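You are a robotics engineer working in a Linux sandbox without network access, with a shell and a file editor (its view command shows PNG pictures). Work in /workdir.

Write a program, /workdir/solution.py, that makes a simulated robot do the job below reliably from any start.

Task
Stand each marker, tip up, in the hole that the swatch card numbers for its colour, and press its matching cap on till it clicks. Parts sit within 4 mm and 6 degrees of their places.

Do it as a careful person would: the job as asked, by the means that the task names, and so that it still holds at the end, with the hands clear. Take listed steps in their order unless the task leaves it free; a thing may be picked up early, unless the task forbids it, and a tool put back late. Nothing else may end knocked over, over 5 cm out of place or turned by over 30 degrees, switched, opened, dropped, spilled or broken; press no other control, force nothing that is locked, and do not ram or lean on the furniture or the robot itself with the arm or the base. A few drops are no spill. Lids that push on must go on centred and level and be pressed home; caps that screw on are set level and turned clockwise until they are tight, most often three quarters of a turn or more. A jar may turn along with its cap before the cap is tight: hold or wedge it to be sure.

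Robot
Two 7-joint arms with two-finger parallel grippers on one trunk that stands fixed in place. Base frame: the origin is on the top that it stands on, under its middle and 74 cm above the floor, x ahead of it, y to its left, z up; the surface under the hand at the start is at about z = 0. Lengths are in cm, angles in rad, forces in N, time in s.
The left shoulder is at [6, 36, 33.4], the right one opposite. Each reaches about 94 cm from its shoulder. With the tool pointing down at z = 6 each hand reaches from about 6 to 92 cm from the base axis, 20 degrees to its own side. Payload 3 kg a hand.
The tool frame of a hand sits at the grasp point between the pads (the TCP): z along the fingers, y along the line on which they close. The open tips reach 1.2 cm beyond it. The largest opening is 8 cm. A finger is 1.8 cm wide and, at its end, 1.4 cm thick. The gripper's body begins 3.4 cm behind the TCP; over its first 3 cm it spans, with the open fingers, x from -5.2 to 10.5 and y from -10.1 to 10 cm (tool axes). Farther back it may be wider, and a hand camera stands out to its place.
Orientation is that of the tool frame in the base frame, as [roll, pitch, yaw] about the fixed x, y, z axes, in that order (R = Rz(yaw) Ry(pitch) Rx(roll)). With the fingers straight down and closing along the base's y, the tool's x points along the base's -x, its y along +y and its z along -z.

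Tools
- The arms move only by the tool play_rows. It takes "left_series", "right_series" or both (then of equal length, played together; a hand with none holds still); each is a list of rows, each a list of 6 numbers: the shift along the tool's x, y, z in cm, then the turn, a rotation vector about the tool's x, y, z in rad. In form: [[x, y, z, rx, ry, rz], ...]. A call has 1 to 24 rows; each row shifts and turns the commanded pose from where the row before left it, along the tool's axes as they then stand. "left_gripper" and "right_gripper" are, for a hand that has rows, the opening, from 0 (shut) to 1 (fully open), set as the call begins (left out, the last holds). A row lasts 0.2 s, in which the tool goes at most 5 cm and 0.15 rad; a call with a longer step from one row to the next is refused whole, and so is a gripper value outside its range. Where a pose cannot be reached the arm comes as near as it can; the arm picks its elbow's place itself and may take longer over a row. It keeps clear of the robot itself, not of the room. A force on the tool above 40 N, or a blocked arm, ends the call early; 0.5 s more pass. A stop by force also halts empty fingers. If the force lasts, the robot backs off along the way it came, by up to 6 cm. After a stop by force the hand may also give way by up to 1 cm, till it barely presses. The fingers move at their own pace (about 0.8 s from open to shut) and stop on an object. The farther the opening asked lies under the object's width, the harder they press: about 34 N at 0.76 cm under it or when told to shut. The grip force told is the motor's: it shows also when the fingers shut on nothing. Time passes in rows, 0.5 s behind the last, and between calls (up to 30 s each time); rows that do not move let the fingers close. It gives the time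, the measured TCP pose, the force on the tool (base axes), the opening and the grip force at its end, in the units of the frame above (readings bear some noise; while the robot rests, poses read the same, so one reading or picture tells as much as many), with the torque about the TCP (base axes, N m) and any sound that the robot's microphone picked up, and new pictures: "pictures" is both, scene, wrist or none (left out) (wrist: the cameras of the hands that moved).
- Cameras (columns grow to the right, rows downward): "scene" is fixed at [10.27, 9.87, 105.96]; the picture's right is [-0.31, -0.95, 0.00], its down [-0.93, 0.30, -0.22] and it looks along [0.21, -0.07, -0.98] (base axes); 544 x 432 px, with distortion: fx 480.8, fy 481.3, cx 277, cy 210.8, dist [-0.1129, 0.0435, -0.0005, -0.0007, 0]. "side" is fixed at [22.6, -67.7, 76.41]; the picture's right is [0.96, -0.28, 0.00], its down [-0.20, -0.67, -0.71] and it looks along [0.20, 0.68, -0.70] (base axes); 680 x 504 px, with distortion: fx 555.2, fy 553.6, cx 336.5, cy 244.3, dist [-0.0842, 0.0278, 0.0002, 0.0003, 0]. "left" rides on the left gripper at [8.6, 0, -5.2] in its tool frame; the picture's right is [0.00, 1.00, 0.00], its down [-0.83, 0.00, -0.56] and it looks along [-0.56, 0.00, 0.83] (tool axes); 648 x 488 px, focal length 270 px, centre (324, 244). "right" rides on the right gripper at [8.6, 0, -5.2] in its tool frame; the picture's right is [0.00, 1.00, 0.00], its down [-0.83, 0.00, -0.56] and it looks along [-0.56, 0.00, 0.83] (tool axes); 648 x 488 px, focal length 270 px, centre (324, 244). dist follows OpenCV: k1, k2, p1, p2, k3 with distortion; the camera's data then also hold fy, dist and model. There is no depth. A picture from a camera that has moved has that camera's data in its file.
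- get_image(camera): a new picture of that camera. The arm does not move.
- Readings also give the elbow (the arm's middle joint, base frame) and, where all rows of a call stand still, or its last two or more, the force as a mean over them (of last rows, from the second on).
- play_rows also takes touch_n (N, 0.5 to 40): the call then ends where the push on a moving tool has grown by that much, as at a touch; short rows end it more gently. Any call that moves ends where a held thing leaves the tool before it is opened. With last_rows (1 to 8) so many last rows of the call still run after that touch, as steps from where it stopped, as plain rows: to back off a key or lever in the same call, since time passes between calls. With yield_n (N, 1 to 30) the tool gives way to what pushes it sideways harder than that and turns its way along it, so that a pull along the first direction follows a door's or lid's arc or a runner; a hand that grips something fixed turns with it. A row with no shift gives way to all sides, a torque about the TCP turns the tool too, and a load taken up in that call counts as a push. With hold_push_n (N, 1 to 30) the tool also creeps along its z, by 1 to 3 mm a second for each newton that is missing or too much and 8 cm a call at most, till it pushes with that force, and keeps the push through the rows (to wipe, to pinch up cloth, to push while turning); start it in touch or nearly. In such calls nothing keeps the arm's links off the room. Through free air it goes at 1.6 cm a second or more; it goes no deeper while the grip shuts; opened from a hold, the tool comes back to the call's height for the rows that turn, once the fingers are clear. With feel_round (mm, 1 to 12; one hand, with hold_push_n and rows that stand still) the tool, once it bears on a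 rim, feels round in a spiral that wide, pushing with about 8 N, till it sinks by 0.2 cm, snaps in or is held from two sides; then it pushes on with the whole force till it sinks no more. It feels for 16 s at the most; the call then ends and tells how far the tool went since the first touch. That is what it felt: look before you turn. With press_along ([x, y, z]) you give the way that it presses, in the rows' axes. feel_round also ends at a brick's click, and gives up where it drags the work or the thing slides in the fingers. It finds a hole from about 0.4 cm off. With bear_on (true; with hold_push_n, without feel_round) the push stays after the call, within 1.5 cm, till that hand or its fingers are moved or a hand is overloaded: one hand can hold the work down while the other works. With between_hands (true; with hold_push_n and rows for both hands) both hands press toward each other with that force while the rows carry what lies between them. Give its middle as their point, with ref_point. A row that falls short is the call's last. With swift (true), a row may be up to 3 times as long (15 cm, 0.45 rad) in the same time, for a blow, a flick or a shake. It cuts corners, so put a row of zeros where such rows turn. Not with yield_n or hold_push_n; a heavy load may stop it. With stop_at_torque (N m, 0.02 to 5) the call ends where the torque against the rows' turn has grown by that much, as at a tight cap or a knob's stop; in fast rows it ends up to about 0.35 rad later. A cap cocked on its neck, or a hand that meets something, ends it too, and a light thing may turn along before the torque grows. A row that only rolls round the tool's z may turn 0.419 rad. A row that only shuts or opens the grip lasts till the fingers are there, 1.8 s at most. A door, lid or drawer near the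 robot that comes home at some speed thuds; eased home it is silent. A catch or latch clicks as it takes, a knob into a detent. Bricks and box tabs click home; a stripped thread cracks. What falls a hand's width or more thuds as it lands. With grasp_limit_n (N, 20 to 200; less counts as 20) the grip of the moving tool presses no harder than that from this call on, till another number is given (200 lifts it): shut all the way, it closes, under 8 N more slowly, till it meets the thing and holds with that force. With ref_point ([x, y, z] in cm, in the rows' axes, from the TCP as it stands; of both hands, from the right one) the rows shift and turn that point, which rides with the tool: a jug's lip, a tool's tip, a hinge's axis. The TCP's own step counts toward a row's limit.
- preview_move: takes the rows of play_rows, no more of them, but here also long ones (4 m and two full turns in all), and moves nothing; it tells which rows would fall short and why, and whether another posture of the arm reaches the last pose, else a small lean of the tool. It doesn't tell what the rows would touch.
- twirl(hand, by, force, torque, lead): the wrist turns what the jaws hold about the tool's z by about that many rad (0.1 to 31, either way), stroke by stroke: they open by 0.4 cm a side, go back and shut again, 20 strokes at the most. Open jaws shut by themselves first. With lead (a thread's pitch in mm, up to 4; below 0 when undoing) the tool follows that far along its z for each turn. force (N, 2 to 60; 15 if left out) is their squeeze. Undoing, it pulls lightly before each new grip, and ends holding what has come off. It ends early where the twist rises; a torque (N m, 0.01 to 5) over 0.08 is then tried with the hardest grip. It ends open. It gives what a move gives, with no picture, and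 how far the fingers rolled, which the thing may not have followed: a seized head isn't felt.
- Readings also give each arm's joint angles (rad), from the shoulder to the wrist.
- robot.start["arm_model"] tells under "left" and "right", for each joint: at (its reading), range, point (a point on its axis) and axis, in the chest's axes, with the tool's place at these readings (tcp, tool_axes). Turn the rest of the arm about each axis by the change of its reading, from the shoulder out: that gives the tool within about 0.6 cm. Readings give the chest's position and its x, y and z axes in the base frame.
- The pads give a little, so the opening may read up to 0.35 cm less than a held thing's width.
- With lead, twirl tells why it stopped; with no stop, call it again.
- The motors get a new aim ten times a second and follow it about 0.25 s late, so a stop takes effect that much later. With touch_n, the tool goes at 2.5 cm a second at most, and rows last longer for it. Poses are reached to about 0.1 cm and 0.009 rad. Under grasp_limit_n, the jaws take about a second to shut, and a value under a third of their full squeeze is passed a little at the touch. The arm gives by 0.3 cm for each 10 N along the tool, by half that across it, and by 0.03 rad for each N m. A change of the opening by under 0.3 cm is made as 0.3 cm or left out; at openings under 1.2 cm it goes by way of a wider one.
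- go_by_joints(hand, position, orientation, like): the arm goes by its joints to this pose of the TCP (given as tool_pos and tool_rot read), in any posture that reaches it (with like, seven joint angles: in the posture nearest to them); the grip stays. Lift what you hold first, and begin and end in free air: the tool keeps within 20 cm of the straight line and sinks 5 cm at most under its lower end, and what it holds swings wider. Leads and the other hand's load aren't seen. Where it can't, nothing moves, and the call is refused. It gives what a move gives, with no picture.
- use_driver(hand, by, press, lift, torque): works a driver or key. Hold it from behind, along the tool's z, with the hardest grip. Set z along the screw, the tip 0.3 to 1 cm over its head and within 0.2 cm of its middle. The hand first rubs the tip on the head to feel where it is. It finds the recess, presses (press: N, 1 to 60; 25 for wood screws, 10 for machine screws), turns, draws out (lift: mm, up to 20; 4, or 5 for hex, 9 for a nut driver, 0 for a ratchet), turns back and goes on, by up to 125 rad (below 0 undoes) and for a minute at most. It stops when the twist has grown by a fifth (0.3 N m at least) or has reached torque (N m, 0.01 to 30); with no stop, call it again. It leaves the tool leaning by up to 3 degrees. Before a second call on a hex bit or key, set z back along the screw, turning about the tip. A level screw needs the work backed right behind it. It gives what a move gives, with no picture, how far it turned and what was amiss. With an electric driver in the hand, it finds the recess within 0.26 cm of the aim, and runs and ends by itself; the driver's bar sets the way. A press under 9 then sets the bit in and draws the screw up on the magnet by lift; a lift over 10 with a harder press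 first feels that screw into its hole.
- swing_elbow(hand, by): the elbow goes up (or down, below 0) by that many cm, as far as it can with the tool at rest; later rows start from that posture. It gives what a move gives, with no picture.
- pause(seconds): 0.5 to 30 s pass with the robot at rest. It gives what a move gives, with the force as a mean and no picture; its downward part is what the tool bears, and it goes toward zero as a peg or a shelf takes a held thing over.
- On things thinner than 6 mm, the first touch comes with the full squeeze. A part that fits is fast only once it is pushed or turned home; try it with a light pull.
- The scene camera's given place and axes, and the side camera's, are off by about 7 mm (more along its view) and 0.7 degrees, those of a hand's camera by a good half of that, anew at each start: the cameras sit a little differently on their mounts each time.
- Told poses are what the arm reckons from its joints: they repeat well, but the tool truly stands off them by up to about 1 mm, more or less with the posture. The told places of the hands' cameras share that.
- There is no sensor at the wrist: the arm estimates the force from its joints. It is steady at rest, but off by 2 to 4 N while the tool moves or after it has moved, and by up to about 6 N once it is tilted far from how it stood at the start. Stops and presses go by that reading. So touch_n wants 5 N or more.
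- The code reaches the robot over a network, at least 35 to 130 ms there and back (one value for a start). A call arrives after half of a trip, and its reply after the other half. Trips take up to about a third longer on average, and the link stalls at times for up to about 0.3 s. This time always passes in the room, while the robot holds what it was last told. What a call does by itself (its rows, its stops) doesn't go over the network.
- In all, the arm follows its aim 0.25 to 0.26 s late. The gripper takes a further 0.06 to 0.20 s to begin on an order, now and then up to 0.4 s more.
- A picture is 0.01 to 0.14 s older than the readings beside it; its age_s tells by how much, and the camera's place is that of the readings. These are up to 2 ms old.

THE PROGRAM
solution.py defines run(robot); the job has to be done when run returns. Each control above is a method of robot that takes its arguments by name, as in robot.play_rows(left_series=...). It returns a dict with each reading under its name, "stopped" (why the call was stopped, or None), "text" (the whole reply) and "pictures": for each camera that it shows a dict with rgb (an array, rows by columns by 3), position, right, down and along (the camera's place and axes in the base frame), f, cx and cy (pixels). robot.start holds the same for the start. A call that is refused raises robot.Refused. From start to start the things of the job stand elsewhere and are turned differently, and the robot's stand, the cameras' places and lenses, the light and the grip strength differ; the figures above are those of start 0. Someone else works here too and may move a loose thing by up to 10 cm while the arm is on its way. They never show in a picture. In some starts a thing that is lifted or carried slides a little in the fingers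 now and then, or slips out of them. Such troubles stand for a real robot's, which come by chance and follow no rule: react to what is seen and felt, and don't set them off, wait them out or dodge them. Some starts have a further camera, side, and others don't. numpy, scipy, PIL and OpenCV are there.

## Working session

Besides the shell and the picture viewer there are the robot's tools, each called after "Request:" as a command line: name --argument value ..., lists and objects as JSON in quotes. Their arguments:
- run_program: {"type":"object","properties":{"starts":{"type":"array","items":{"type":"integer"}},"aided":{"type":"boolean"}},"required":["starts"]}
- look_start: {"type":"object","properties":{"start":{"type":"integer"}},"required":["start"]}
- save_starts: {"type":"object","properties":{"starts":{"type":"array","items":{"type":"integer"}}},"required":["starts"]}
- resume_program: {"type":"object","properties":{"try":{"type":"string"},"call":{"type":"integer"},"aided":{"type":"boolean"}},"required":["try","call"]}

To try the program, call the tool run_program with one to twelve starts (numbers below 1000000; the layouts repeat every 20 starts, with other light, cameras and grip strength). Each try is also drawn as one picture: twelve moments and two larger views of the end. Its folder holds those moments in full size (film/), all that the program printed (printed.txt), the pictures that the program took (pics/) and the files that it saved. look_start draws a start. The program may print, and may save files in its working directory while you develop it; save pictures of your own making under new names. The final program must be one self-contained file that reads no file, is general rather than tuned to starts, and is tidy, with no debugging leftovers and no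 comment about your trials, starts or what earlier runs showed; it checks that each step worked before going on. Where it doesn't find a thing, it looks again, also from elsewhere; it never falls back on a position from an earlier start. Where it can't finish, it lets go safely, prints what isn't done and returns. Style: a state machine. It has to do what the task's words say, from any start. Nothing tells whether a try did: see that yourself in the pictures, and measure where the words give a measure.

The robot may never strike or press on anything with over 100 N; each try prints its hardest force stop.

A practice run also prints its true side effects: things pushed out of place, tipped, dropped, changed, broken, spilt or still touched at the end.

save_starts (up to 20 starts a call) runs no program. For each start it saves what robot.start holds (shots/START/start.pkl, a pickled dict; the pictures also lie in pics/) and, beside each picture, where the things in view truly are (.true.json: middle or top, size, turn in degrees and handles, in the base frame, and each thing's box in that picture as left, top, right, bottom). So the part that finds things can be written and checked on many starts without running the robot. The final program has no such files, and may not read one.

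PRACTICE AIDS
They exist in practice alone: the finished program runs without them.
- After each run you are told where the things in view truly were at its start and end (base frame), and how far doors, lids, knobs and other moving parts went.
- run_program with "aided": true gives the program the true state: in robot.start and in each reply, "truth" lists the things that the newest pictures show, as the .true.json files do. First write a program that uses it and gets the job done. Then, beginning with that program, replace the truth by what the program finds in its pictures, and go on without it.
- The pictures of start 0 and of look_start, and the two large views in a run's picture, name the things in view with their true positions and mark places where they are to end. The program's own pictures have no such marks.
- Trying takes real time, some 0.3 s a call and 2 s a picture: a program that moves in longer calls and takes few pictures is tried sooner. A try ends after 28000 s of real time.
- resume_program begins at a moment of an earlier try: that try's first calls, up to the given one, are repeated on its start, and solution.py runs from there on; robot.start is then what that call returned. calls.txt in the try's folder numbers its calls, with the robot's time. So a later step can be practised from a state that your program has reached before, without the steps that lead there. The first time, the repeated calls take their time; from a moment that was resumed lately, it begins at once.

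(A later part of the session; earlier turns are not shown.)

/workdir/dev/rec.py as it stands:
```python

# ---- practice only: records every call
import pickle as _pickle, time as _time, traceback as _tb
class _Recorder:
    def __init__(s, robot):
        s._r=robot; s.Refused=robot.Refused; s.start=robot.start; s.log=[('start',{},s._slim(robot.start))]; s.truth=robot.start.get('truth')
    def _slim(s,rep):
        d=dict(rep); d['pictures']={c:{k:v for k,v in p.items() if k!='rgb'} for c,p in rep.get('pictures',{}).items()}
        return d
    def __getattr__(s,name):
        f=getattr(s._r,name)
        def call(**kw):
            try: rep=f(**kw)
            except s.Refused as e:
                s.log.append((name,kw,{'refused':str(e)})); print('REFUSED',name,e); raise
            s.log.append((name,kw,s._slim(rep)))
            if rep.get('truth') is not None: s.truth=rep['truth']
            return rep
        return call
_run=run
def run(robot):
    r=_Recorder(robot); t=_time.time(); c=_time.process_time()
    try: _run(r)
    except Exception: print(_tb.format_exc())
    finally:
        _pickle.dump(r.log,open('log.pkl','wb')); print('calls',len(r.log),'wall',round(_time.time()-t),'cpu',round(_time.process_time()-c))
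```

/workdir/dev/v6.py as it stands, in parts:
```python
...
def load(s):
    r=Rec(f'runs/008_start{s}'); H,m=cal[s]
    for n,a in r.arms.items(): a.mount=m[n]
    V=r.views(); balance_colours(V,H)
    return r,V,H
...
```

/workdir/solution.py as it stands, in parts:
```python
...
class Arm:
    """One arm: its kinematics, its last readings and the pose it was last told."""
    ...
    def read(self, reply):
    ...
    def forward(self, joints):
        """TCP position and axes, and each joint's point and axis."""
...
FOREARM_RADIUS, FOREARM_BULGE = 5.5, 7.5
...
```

View /workdir/dev/m1.png

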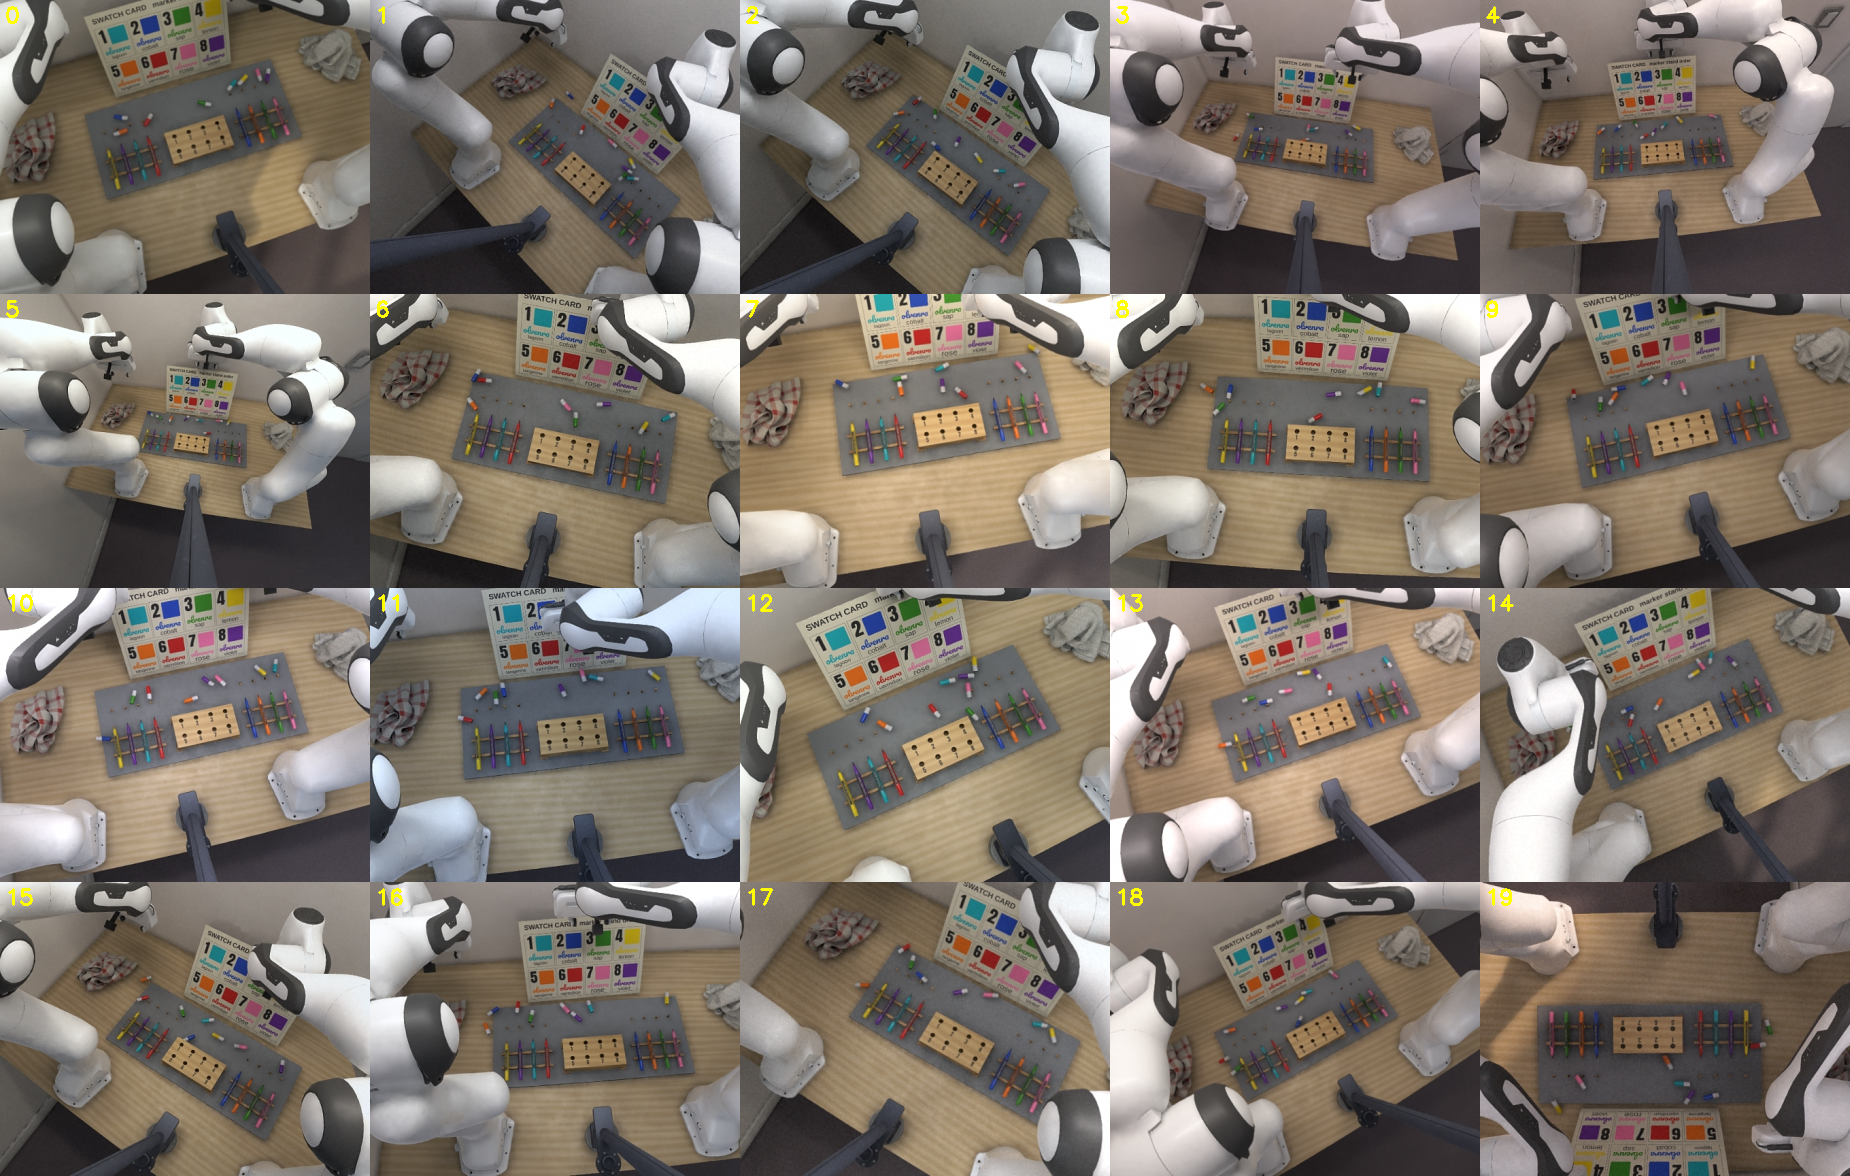

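```bash
cd /workdir && export OMP_NUM_THREADS=1 && cat > dev/o2.py <<'E'
import glob,pickle
exec(open('/workdir/solution.py').read().split('# ---- practice only')[0])
np.set_printoptions(precision=1,suppress=True,linewidth=200)
class R: pass
NM=['upper','fore','wrist','flange','hand','bulge']
def skel(a,j):
    pos,rot,P,A=a.forward(np.array(j)); b=P[5]-a.side*FOREARM_BULGE*A[5]
    L=[(P[1],P[3]),(P[3],P[5]),(P[5],P[6]),(P[6],pos-8*rot[:,2]),(pos+rot@[0,-7,-8],pos+rot@[0,7,-8]),(P[3],b)]
    return np.concatenate([np.linspace(x,y,8) for x,y in L])
free=[];met=[]
for f in sorted(glob.glob('/workdir/runs/01[0-4]_*/log.pkl')):
    L=pickle.load(open(f,'rb')); r=R(); r.start=L[0][2]; A=[Arm(r,'left'),Arm(r,'right')]; last=None
    for i,(n,k,rep) in enumerate(L):
        if n!='play_rows' or 'left_joint angles' not in rep: continue
        m='other arm' in rep['text']; mv=0 if 'left_series' in k else 1
        S=[skel(a,rep[a.name+'_joint angles']) for a in A]; D=np.linalg.norm(S[mv][:,None]-S[1-mv],axis=-1); w=np.unravel_index(D.argmin(),D.shape)
        row=(round(float(D.min()),1),f[14:25],i,NM[w[0]//8],NM[w[1]//8],rep[A[mv].name+'_tool_pos'])
        if m:
            if last is None or np.abs(np.array(last)-row[-1]).max()>1: met.append(row)
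            last=row[-1]
        else: free.append(row)
for r in met: print('MET',r)
seen=set()
for r in sorted(free)[:60]:
    if r[1] not in seen: print('free',r); seen.add(r[1])
d=np.array([r[0] for r in free]); print(len(d),[(t,int((d<t).sum())) for t in (16,18,20,22,24,26)])
E
python3 dev/o2.py
```

```text
MET (17.5, '012_start2/', 129, 'hand', 'upper', [22.44, -17.59, 22.4])
MET (16.5, '012_start2/', 189, 'hand', 'upper', [21.59, -20.41, 27.76])
MET (16.0, '012_start25', 469, 'hand', 'upper', [19.52, 18.22, 35.31])
MET (16.4, '012_start25', 471, 'hand', 'upper', [19.46, 18.18, 29.47])
MET (15.1, '012_start25', 524, 'hand', 'upper', [18.21, 18.67, 29.19])
MET (16.1, '012_start25', 688, 'hand', 'upper', [19.49, 18.18, 35.43])
MET (16.4, '012_start25', 691, 'hand', 'upper', [19.49, 18.16, 29.53])
MET (16.0, '012_start25', 730, 'hand', 'upper', [19.51, 18.22, 35.37])
MET (16.5, '012_start25', 732, 'hand', 'upper', [19.5, 18.16, 29.47])
MET (18.1, '012_start56', 633, 'bulge', 'bulge', [40.2, 10.41, 36.02])
MET (12.2, '012_start9/', 560, 'fore', 'bulge', [34.87, 21.1, 26.91])
MET (16.0, '012_start9/', 713, 'bulge', 'bulge', [35.38, -12.66, 35.91])
MET (12.2, '012_start9/', 818, 'fore', 'bulge', [34.77, 21.05, 27.04])
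MET (17.4, '014_start79', 216, 'bulge', 'bulge', [44.35, -18.71, 35.99])
free (12.1, '012_start9/', 961, 'fore', 'bulge', [34.79, 21.12, 26.9])
free (12.7, '014_start79', 332, 'hand', 'hand', [40.98, -25.79, 36.0])
free (13.3, '011_start21', 607, 'fore', 'bulge', [34.45, -21.72, 25.29])
free (13.8, '012_start4/', 724, 'fore', 'bulge', [34.9, 20.81, 25.32])
free (14.0, '011_start29', 592, 'fore', 'bulge', [34.44, 21.01, 25.12])
free (14.5, '012_start34', 641, 'fore', 'bulge', [34.79, 19.75, 25.22])
free (14.6, '011_start34', 624, 'fore', 'bulge', [34.88, 19.86, 25.29])
free (14.7, '011_start56', 427, 'hand', 'hand', [33.48, -21.98, 36.04])
free (15.5, '010_start26', 492, 'hand', 'bulge', [34.67, 21.06, 36.05])
free (16.1, '012_start25', 182, 'hand', 'bulge', [27.23, 21.99, 36.0])
free (16.4, '012_start18', 233, 'fore', 'hand', [43.44, -20.58, 20.04])
free (16.6, '011_start32', 426, 'hand', 'hand', [39.75, -17.06, 36.05])
free (16.7, '012_start6/', 607, 'hand', 'bulge', [28.05, 21.07, 35.89])
free (16.7, '014_start67', 558, 'bulge', 'hand', [43.14, -31.8, 18.44])
free (16.8, '011_start37', 425, 'hand', 'hand', [40.88, 16.11, 36.1])
free (16.8, '012_start2/', 683, 'hand', 'bulge', [27.03, -20.76, 36.0])
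free (17.2, '012_start35', 177, 'hand', 'bulge', [27.13, 20.34, 35.96])
13971 [(16, 33), (18, 70), (20, 99), (22, 234), (24, 355), (26, 427)]
```

```bash
cd /workdir && ls -la src dev | head -120 && wc -l src/* && cat dev/build.sh
```

```text
dev:
total 19552
drwxr-xr-x 8 agent agent    4096 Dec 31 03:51 .
drwxr-xr-x 8 agent agent    4096 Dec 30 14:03 ..
-rw-r--r-- 1 agent agent     883 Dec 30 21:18 b1.py
-rw-r--r-- 1 agent agent    1376 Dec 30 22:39 b10.py
-rw-r--r-- 1 agent agent     709 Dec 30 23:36 b11.py
-rw-r--r-- 1 agent agent    1395 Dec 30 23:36 b12.py
-rw-r--r-- 1 agent agent     386 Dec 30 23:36 b13.py
-rw-r--r-- 1 agent agent     919 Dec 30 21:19 b2.py
-rw-r--r-- 1 agent agent    1792 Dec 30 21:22 b3.py
-rw-r--r-- 1 agent agent     807 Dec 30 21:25 b4.py
-rw-r--r-- 1 agent agent     490 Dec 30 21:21 b5.py
-rw-r--r-- 1 agent agent    2139 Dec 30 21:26 b6.py
-rw-r--r-- 1 agent agent    1163 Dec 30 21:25 b7.py
-rw-r--r-- 1 agent agent     877 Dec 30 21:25 b8.py
-rw-r--r-- 1 agent agent     756 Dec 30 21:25 b9.py
-rw-r--r-- 1 agent agent    2123 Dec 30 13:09 base.py
-rw-r--r-- 1 agent agent    1673 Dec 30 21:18 bench.py
-rwxr-xr-x 1 agent agent     212 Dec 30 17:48 build.sh
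drwxr-xr-x 2 agent agent    4096 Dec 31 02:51 cache
-rw-r--r-- 1 agent agent    4837 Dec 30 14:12 cal8.pkl
-rw-r--r-- 1 agent agent    1436 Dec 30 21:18 cal_009_start20.pkl
-rw-r--r-- 1 agent agent    1436 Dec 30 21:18 cal_009_start22.pkl
-rw-r--r-- 1 agent agent    1436 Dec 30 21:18 cal_009_start23.pkl
-rw-r--r-- 1 agent agent    1436 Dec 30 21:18 cal_009_start24.pkl
-rw-r--r-- 1 agent agent    1436 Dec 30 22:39 cal_010_start20.pkl
-rw-r--r-- 1 agent agent    1436 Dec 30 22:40 cal_010_start26.pkl
-rw-r--r-- 1 agent agent    1436 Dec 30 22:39 cal_010_start39.pkl
-rw-r--r-- 1 agent agent    1436 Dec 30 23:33 cal_011_start21.pkl
-rw-r--r-- 1 agent agent    1436 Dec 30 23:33 cal_011_start27.pkl
-rw-r--r-- 1 agent agent    1436 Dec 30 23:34 cal_011_start29.pkl
-rw-r--r-- 1 agent agent    1436 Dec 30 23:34 cal_011_start31.pkl
-rw-r--r-- 1 agent agent    1436 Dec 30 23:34 cal_011_start32.pkl
-rw-r--r-- 1 agent agent    1436 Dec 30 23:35 cal_011_start34.pkl
-rw-r--r-- 1 agent agent    1436 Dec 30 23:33 cal_011_start35.pkl
-rw-r--r-- 1 agent agent    1436 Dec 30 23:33 cal_011_start37.pkl
-rw-r--r-- 1 agent agent    1436 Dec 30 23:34 cal_011_start38.pkl
-rw-r--r-- 1 agent agent    1436 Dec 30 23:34 cal_011_start43.pkl
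-rw-r--r-- 1 agent agent    1436 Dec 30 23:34 cal_011_start48.pkl
-rw-r--r-- 1 agent agent    1436 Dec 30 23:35 cal_011_start56.pkl
-rw-r--r-- 1 agent agent    1436 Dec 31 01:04 cal_012_start18.pkl
-rw-r--r-- 1 agent agent    1436 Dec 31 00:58 cal_012_start2.pkl
-rw-r--r-- 1 agent agent    1436 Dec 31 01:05 cal_012_start25.pkl
-rw-r--r-- 1 agent agent    1436 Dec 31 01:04 cal_012_start4.pkl
-rw-r--r-- 1 agent agent    1436 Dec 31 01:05 cal_012_start6.pkl
-rw-r--r-- 1 agent agent    1436 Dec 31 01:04 cal_012_start9.pkl
-rw-r--r-- 1 agent agent     176 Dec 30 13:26 e0.npy
-rw-r--r-- 1 agent agent     704 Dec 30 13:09 e1.py
-rw-r--r-- 1 agent agent    1765 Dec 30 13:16 e2.py
-rw-r--r-- 1 agent agent     772 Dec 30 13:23 e3.py
-rw-r--r-- 1 agent agent    2849 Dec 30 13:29 e4.py
-rw-r--r-- 1 agent agent    2086 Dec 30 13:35 e5.py
-rw-r--r-- 1 agent agent    1807 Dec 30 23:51 faults.py
-rw-r--r-- 1 agent agent   13347 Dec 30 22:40 h1.pkl
-rw-r--r-- 1 agent agent   11269 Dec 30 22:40 h2.pkl
-rw-r--r-- 1 agent agent   40056 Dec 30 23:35 h3.pkl
-rw-r--r-- 1 agent agent   37964 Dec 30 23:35 h4.pkl
-rw-r--r-- 1 agent agent   11167 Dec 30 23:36 h5.pkl
-rw-r--r-- 1 agent agent   10295 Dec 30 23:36 h6.pkl
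-rw-r--r-- 1 agent agent  153163 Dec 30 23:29 job_009_start22.pkl
-rw-r--r-- 1 agent agent  156091 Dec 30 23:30 job_011_start31.pkl
-rw-r--r-- 1 agent agent  154603 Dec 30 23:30 job_011_start35.pkl
-rw-r--r-- 1 agent agent  155539 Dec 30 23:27 job_011_start56.pkl
-rw-r--r-- 1 agent agent    1527 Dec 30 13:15 kin.py
-rw-r--r-- 1 agent agent    1370 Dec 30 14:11 lib.py
-rw-r--r-- 1 agent agent 3340758 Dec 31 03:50 m1.png
-rw-r--r-- 1 agent agent  737005 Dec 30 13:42 m2.png
-rw-r--r-- 1 agent agent 2397497 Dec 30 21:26 m_held.png
-rw-r--r-- 1 agent agent 2722903 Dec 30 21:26 m_slid.png
-rw-r--r-- 1 agent agent 2401333 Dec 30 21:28 m_stand.png
-rw-r--r-- 1 agent agent     787 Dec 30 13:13 mont.py
-rw-r--r-- 1 agent agent     246 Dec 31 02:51 nopegs.py
-rw-r--r-- 1 agent agent    1181 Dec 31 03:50 o1.py
-rw-r--r-- 1 agent agent    2669 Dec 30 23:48 o1.txt
-rw-r--r-- 1 agent agent    1471 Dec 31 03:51 o2.py
-rw-r--r-- 1 agent agent     952 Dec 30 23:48 o2.txt
-rw-r--r-- 1 agent agent     141 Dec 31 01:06 o3.txt
-rw-r--r-- 1 agent agent     806 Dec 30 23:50 o4.txt
-rw-r--r-- 1 agent agent    1013 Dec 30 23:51 odd.py
-rw-r--r-- 1 agent agent    1091 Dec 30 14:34 p1.py
-rw-r--r-- 1 agent agent    3596 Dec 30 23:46 p2.py
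-rw-r--r-- 1 agent agent     772 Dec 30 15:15 p3.py
-rw-r--r-- 1 agent agent     546 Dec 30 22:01 p4.py
-rw-r--r-- 1 agent agent    2032 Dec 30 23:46 p5.py
-rw-r--r-- 1 agent agent     759 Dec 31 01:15 p5_c1.txt
-rw-r--r-- 1 agent agent     676 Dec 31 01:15 p5_c2.txt
-rw-r--r-- 1 agent agent    2031 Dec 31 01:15 p6.py
-rw-r--r-- 1 agent agent     314 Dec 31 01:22 p6_c1.txt
-rw-r--r-- 1 agent agent     287 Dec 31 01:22 p6_c2.txt
-rw-r--r-- 1 agent agent    1799 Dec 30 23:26 q1.py
-rw-r--r-- 1 agent agent     930 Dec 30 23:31 q2.py
-rw-r--r-- 1 agent agent     816 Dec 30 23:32 q3.py
-rw-r--r-- 1 agent agent     942 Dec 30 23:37 q4.py
-rw-r--r-- 1 agent agent     515 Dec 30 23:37 q5.py
-rw-r--r-- 1 agent agent     742 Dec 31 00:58 q6.py
-rw-r--r-- 1 agent agent     717 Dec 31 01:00 q7.py
-rw-r--r-- 1 agent agent    1146 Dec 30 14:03 rec.py
-rw-r--r-- 1 agent agent    1453 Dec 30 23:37 replay.py
-rw-r--r-- 1 agent agent    2308 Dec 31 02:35 s1.py
-rw-r--r-- 1 agent agent     806 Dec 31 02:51 s1a.txt
-rw-r--r-- 1 agent agent     862 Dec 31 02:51 s1b.txt
-rw-r--r-- 1 agent agent     868 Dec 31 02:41 s2.py
-rw-r--r-- 1 agent agent     439 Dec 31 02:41 s3.py
-rw-r--r-- 1 agent agent     635 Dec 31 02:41 s4.py
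-rw-r--r-- 1 agent agent    1604 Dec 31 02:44 s5.py
-rw-r--r-- 1 agent agent    1369 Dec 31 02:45 s6.py
-rw-r--r-- 1 agent agent     926 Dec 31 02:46 s7.py
-rw-r--r-- 1 agent agent 2039524 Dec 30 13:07 scenes0.png
-rw-r--r-- 1 agent agent 2193643 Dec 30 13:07 scenes12.png
-rw-r--r-- 1 agent agent  718878 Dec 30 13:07 scenes18.png
-rw-r--r-- 1 agent agent 2123598 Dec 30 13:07 scenes6.png
-rw-r--r-- 1 agent agent    1428 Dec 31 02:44 seq.py
-rw-r--r-- 1 agent agent     628 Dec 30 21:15 show.py
-rw-r--r-- 1 agent agent   98782 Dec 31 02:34 solution_run013.py
drwxr-xr-x 2 agent agent    4096 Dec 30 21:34 src_v10
drwxr-xr-x 2 agent agent    4096 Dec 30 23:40 src_v11
drwxr-xr-x 2 agent agent    4096 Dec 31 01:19 src_v12b
drwxr-xr-x 2 agent agent    4096 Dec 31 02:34 src_v13
drwxr-xr-x 2 agent agent    4096 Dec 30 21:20 src_v9
   79 src/a_basics.py
  197 src/b_arm.py
  221 src/c_view.py
  212 src/d_parts.py
  239 src/e_scene.py
  403 src/f_plan.py
  181 src/g_find.py
  465 src/h_job.py
 1997 total
#!/bin/bash
cd /workdir; cat src/[a-z]_*.py > solution.py
if [ "$1" = dev ]; then cat dev/rec.py dev/trace.py >> solution.py; fi
python3 -c "import ast;ast.parse(open('solution.py').read())" && wc -l solution.py
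```

```bash
cd /workdir && cat src/a_basics.py src/b_arm.py
```

```text
"""Stand eight markers in the holes that the swatch card gives their colours, and cap them.

Lengths are in cm, forces in N, and headings and tilts in degrees.
"""
from collections import namedtuple
from contextlib import suppress
from enum import Enum, auto
from functools import cache, partial
from heapq import heappop, heappush, merge
from itertools import chain, islice, product

import cv2
import numpy as np
from scipy.optimize import least_squares, linear_sum_assignment
from scipy.spatial import cKDTree
from scipy.spatial.transform import Rotation

UP = np.array([0.0, 0.0, 1.0])


# ---------------------------------------------------------------- geometry

def unit(v):
    return v / np.maximum(np.linalg.norm(v, axis=-1, keepdims=True), 1e-9)


def direction(heading):
    """The level unit vector(s) with this heading."""
    a = np.radians(heading)
    return np.stack([np.cos(a), np.sin(a), np.zeros_like(a)], axis=-1)


def heading_of(v):
    return float(np.degrees(np.arctan2(v[1], v[0])))


def turn_about(axis, angle):
    x, y, z = axis
    cross = np.array([[0, -z, y], [z, 0, -x], [-y, x, 0]])
    return np.eye(3) + np.sin(angle) * cross + (1 - np.cos(angle)) * cross @ cross


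def turn_between(a, b):
    """The rotation vector, in the axes of a, that turns frame a into frame b."""
    return Rotation.from_matrix(a.T @ b).as_rotvec()


def tool_frame(az, tilt):
    """Tool axes with the fingers closing level: the camera's side heads to az and is raised by tilt."""
    a, t = np.radians(az), np.radians(tilt)
    ca, sa, ct, st = np.cos(a), np.sin(a), np.cos(t), np.sin(t)
    return np.array([[ca * ct, sa, ca * st], [sa * ct, -ca, sa * st], [st, 0.0, -ct]])


class Pose(namedtuple("Pose", "pos az tilt")):
    """A pose of the TCP."""

    @property
    def rot(self):
        return tool_frame(self.az, self.tilt)

    def shifted(self, by):
        return self._replace(pos=self.pos + by)

    def raised(self, by):
        return self.shifted(by * UP)

    def at_height(self, z):
        return self.raised(z - self.pos[2])

    def towards(self, other, share):
        return Pose(*(a + (b - a) * share for a, b in zip(self, other)))

    def line_to(self, other, step, turn):
        """Poses on the way to other, at most step cm and turn rad apart."""
        angle = np.radians(np.hypot(other.az - self.az, other.tilt - self.tilt))
        n = int(np.ceil(max(np.linalg.norm(other.pos - self.pos) / step, angle / turn, 1)))
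        return [self.towards(other, (i + 1) / n) for i in range(n)]


# ---------------------------------------------------------------- arms

LENS = np.array([8.6, 0.0, -5.2])          # the hand camera's place in the tool frame
LENS_AIM = np.array([-0.56, 0.0, 0.83])    # and the way it looks
FULL_OPENING = 8.0
ROWS_PER_CALL = 24


def camera_pose(eye, az, tilt):
    """The tool pose that puts the hand camera at eye."""
    return Pose(np.asarray(eye, float) - tool_frame(az, tilt) @ LENS, az, tilt)


def viewing_pose(target, az, tilt, distance, ahead=0.0):
    """The tool pose that shows target from this distance, ahead degrees clear of the picture's middle."""
    return camera_pose(target - distance * tool_frame(az, tilt + ahead) @ LENS_AIM, az, tilt)


class Arm:
    """One arm: its kinematics, its last readings and the pose it was last told."""

    def __init__(self, robot, name):
        self.robot, self.name = robot, name
        self.side = 1 if name == "left" else -1
        model = robot.start["arm_model"][name]
        chest = np.array(robot.start["chest position"])
        self.joint_zero = np.array(model["at"])
        self.joint_range = np.array(model["range"])
        self.joint_points = np.array(model["point"]) + chest
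        self.joint_axes = unit(np.array(model["axis"]))
        self.zero_pos = np.array(model["tcp"]) + chest
        self.zero_rot = Rotation.from_matrix(np.array(model["tool_axes"]).T).as_matrix()
        self.mount = np.zeros(6)           # correction of the camera's told place: shift and turn
        self.gains = np.ones(3)            # its white balance
        self.elbow_limit = self.side * self.joint_points[0, 1] + 5    # how far out to its side the elbow may go
        self.clicked = False
        self.read(robot.start)
        self.next_opening = None           # set as the next rows begin
        self.aim_pos, self.aim_rot = self.pos, self.rot
        self.pose = Pose(self.pos, 180.0, 0.0)
        self.adopt_reading()
        rest = self.joints * [0, 1, 0, 1, 0, 1, 0]
        self.postures = [(Pose(self.forward(rest)[0], 180.0, 0.0), rest)]

    def read(self, reply):
        self.pos = np.array(reply[self.name + "_tool_pos"], float)
        self.rot = Rotation.from_euler("xyz", reply[self.name + "_tool_rot"]).as_matrix()
        self.joints = np.array(reply[self.name + "_joint angles"], float)
        self.force = np.array(reply[self.name + "_contact_force"], float)
        self.width = reply[self.name + "_width"]
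        self.stopped = reply.get("stopped")
        heard = str(reply.get("heard") or "")
        self.clicked = self.clicked or "snap" in heard or "click" in heard

    def adopt_reading(self):
        """Take the measured pose for the commanded one."""
        self.aim_pos, self.aim_rot = self.pos, self.rot
        az = heading_of(self.rot[:, 1]) + 90
        az += 360 * round((self.pose.az - az) / 360)
        self.pose = Pose(self.pos, az, np.degrees(np.arctan2(self.rot[2, 0], -self.rot[2, 2])))

    def wound(self, pose):
        """The pose with its heading counted the way round that the wrist turns to it."""
        middle = 180 - 80 * self.side
        return pose._replace(az=middle + (pose.az - middle + 180) % 360 - 180)

    def mirrored(self, az):
        """For a heading of the left hand, the one that mirrors it on this side."""
        return 180 + self.side * (az - 180)

    def forward(self, joints):
        """TCP position and axes, and each joint's point and axis."""
        rot, shift, points, axes = np.eye(3), np.zeros(3), [], []
        for point, axis, angle in zip(self.joint_points, self.joint_axes, joints - self.joint_zero):
            points.append(rot @ point + shift)
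            axes.append(rot @ axis)
            turn = turn_about(axis, angle)
            shift = shift + rot @ (point - turn @ point)
            rot = rot @ turn
        return rot @ self.zero_pos + shift, rot @ self.zero_rot, np.array(points), np.array(axes)

    def leeway(self, joints):
        return np.minimum(joints - self.joint_range[:, 0], self.joint_range[:, 1] - joints)

    def solve(self, joints, pose, upright):
        """The least change of the joints that reaches a nearby pose, or None near their limits."""
        want = pose.rot
        for _ in range(7):
            pos, rot, points, axes = self.forward(joints)
            error = np.r_[(pose.pos - pos) / 100, 0.5 * np.cross(rot.T, want.T).sum(axis=0)]
            if np.abs(error).max() < 2e-3:
                inside = self.side * points[3, 1] < self.elbow_limit
                return joints if self.leeway(joints).min() > 0.06 and joints[3] > 0.8 and inside else None
            jacobian = np.vstack([np.cross(axes, pos - points).T / 100, axes.T])
            jacobian[:, 2] *= not upright
            change = jacobian.T @ np.linalg.solve(jacobian @ jacobian.T + 1e-5 * np.eye(6), error)
            if np.abs(change).max() > 0.9:
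                return None
            joints = joints + change
        return None

    def track(self, joints, poses, upright):
        """The joints at each of these poses in turn, as far as they can be reached."""
        reached = []
        for pose in poses:
            joints = self.solve(joints, pose, upright)
            if joints is None:
                break
            reached.append(joints)
        return reached

    def posture(self, pose):
        """The joints that reach pose with the elbow upright, or None. It works from the nearest known pose."""
        def distance(known):
            return np.abs(known[0].pos - pose.pos).sum() + (abs(known[0].az - pose.az) + abs(known[0].tilt - pose.tilt)) / 3

        for known in (min(self.postures, key=distance), self.postures[0]):
            poses = known[0].line_to(pose, 8, 0.3)
            reached = self.track(known[1], poses, True)
            if len(reached) == len(poses):
                if distance(known) > 25:
                    self.postures.append((pose, reached[-1]))
                return reached[-1]
        return None

    def straighten(self):
        """Bring the elbow back upright, with the tool in free air."""
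        joints, pose = self.posture(self.pose), self.pose
        if joints is None or np.abs(joints - self.joints).max() < 0.1:
            return
        try:
            self.read(self.robot.go_by_joints(
                hand=self.name, position=pose.pos.tolist(), like=joints.tolist(),
                orientation=Rotation.from_matrix(pose.rot).as_euler("xyz").tolist()))
        except self.robot.Refused:
            return
        self.adopt_reading()

    def fly(self, goal):
        """Go straight to goal through free air, keeping the elbow from drifting. True if it got there."""
        def rows_ahead():
            reached = self.track(self.joints, poses[:ROWS_PER_CALL], False)
            return next((i for i, joints in enumerate(reached) if abs(joints[2]) > 0.6), len(reached))

        poses = self.pose.line_to(goal, 4.0, 0.125) + [goal]
        while poses:
            if rows_ahead() < min(3, len(poses)):
                self.straighten()
            count = max(rows_ahead(), 3)
            if not self.play(poses[:count]):
                return False
            poses = poses[count:]
        return True

    def play(self, poses, **options):
        """Play one row for each pose. True if they all ran."""
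        if self.next_opening is not None:
            options[self.name + "_gripper"] = float(min(self.next_opening / FULL_OPENING, 1))
            self.next_opening = None
        for first in range(0, len(poses), ROWS_PER_CALL):
            rows = []
            for self.pose in poses[first:first + ROWS_PER_CALL]:
                rot = self.pose.rot
                shift = self.aim_rot.T @ (self.pose.pos - self.aim_pos)
                rows.append([*shift.tolist(), *turn_between(self.aim_rot, rot).tolist()])
                self.aim_pos, self.aim_rot = self.pose.pos, rot
            self.read(self.robot.play_rows(**{self.name + "_series": rows}, **options))
            lag, twist = self.pos - self.aim_pos, turn_between(self.aim_rot, self.rot)
            if self.stopped or np.linalg.norm(lag) > 1.5 or np.linalg.norm(twist) > 0.08:
                self.adopt_reading()
                return False
            if np.linalg.norm(self.force) < 6:
                # The commanded pose is never told: in free air the readings keep its reckoning true.
                self.aim_pos = self.aim_pos + 0.3 * lag
                self.aim_rot = self.aim_rot @ Rotation.from_rotvec(0.3 * twist).as_matrix()
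        return True

    def move(self, *corners, step=4.0, turn=0.125, **options):
        """Go through these poses in straight lines, resting for a row at each corner."""
        poses, at = [], self.pose
        for corner in corners:
            poses += at.line_to(corner, step, turn) + [corner]
            at = corner
        return self.play(poses, **options)

    def feel(self, pose, force=6.0, step=0.5):
        """Go slowly to pose. True if something was touched on the way."""
        return not self.play(self.pose.line_to(pose, step, 0.05), touch_n=force)

    def set_fingers(self, opening):
        self.next_opening = opening
        self.play([self.pose] * 3)

    def picture(self):
        return self.robot.get_image(camera=self.name)["pictures"][self.name]
```

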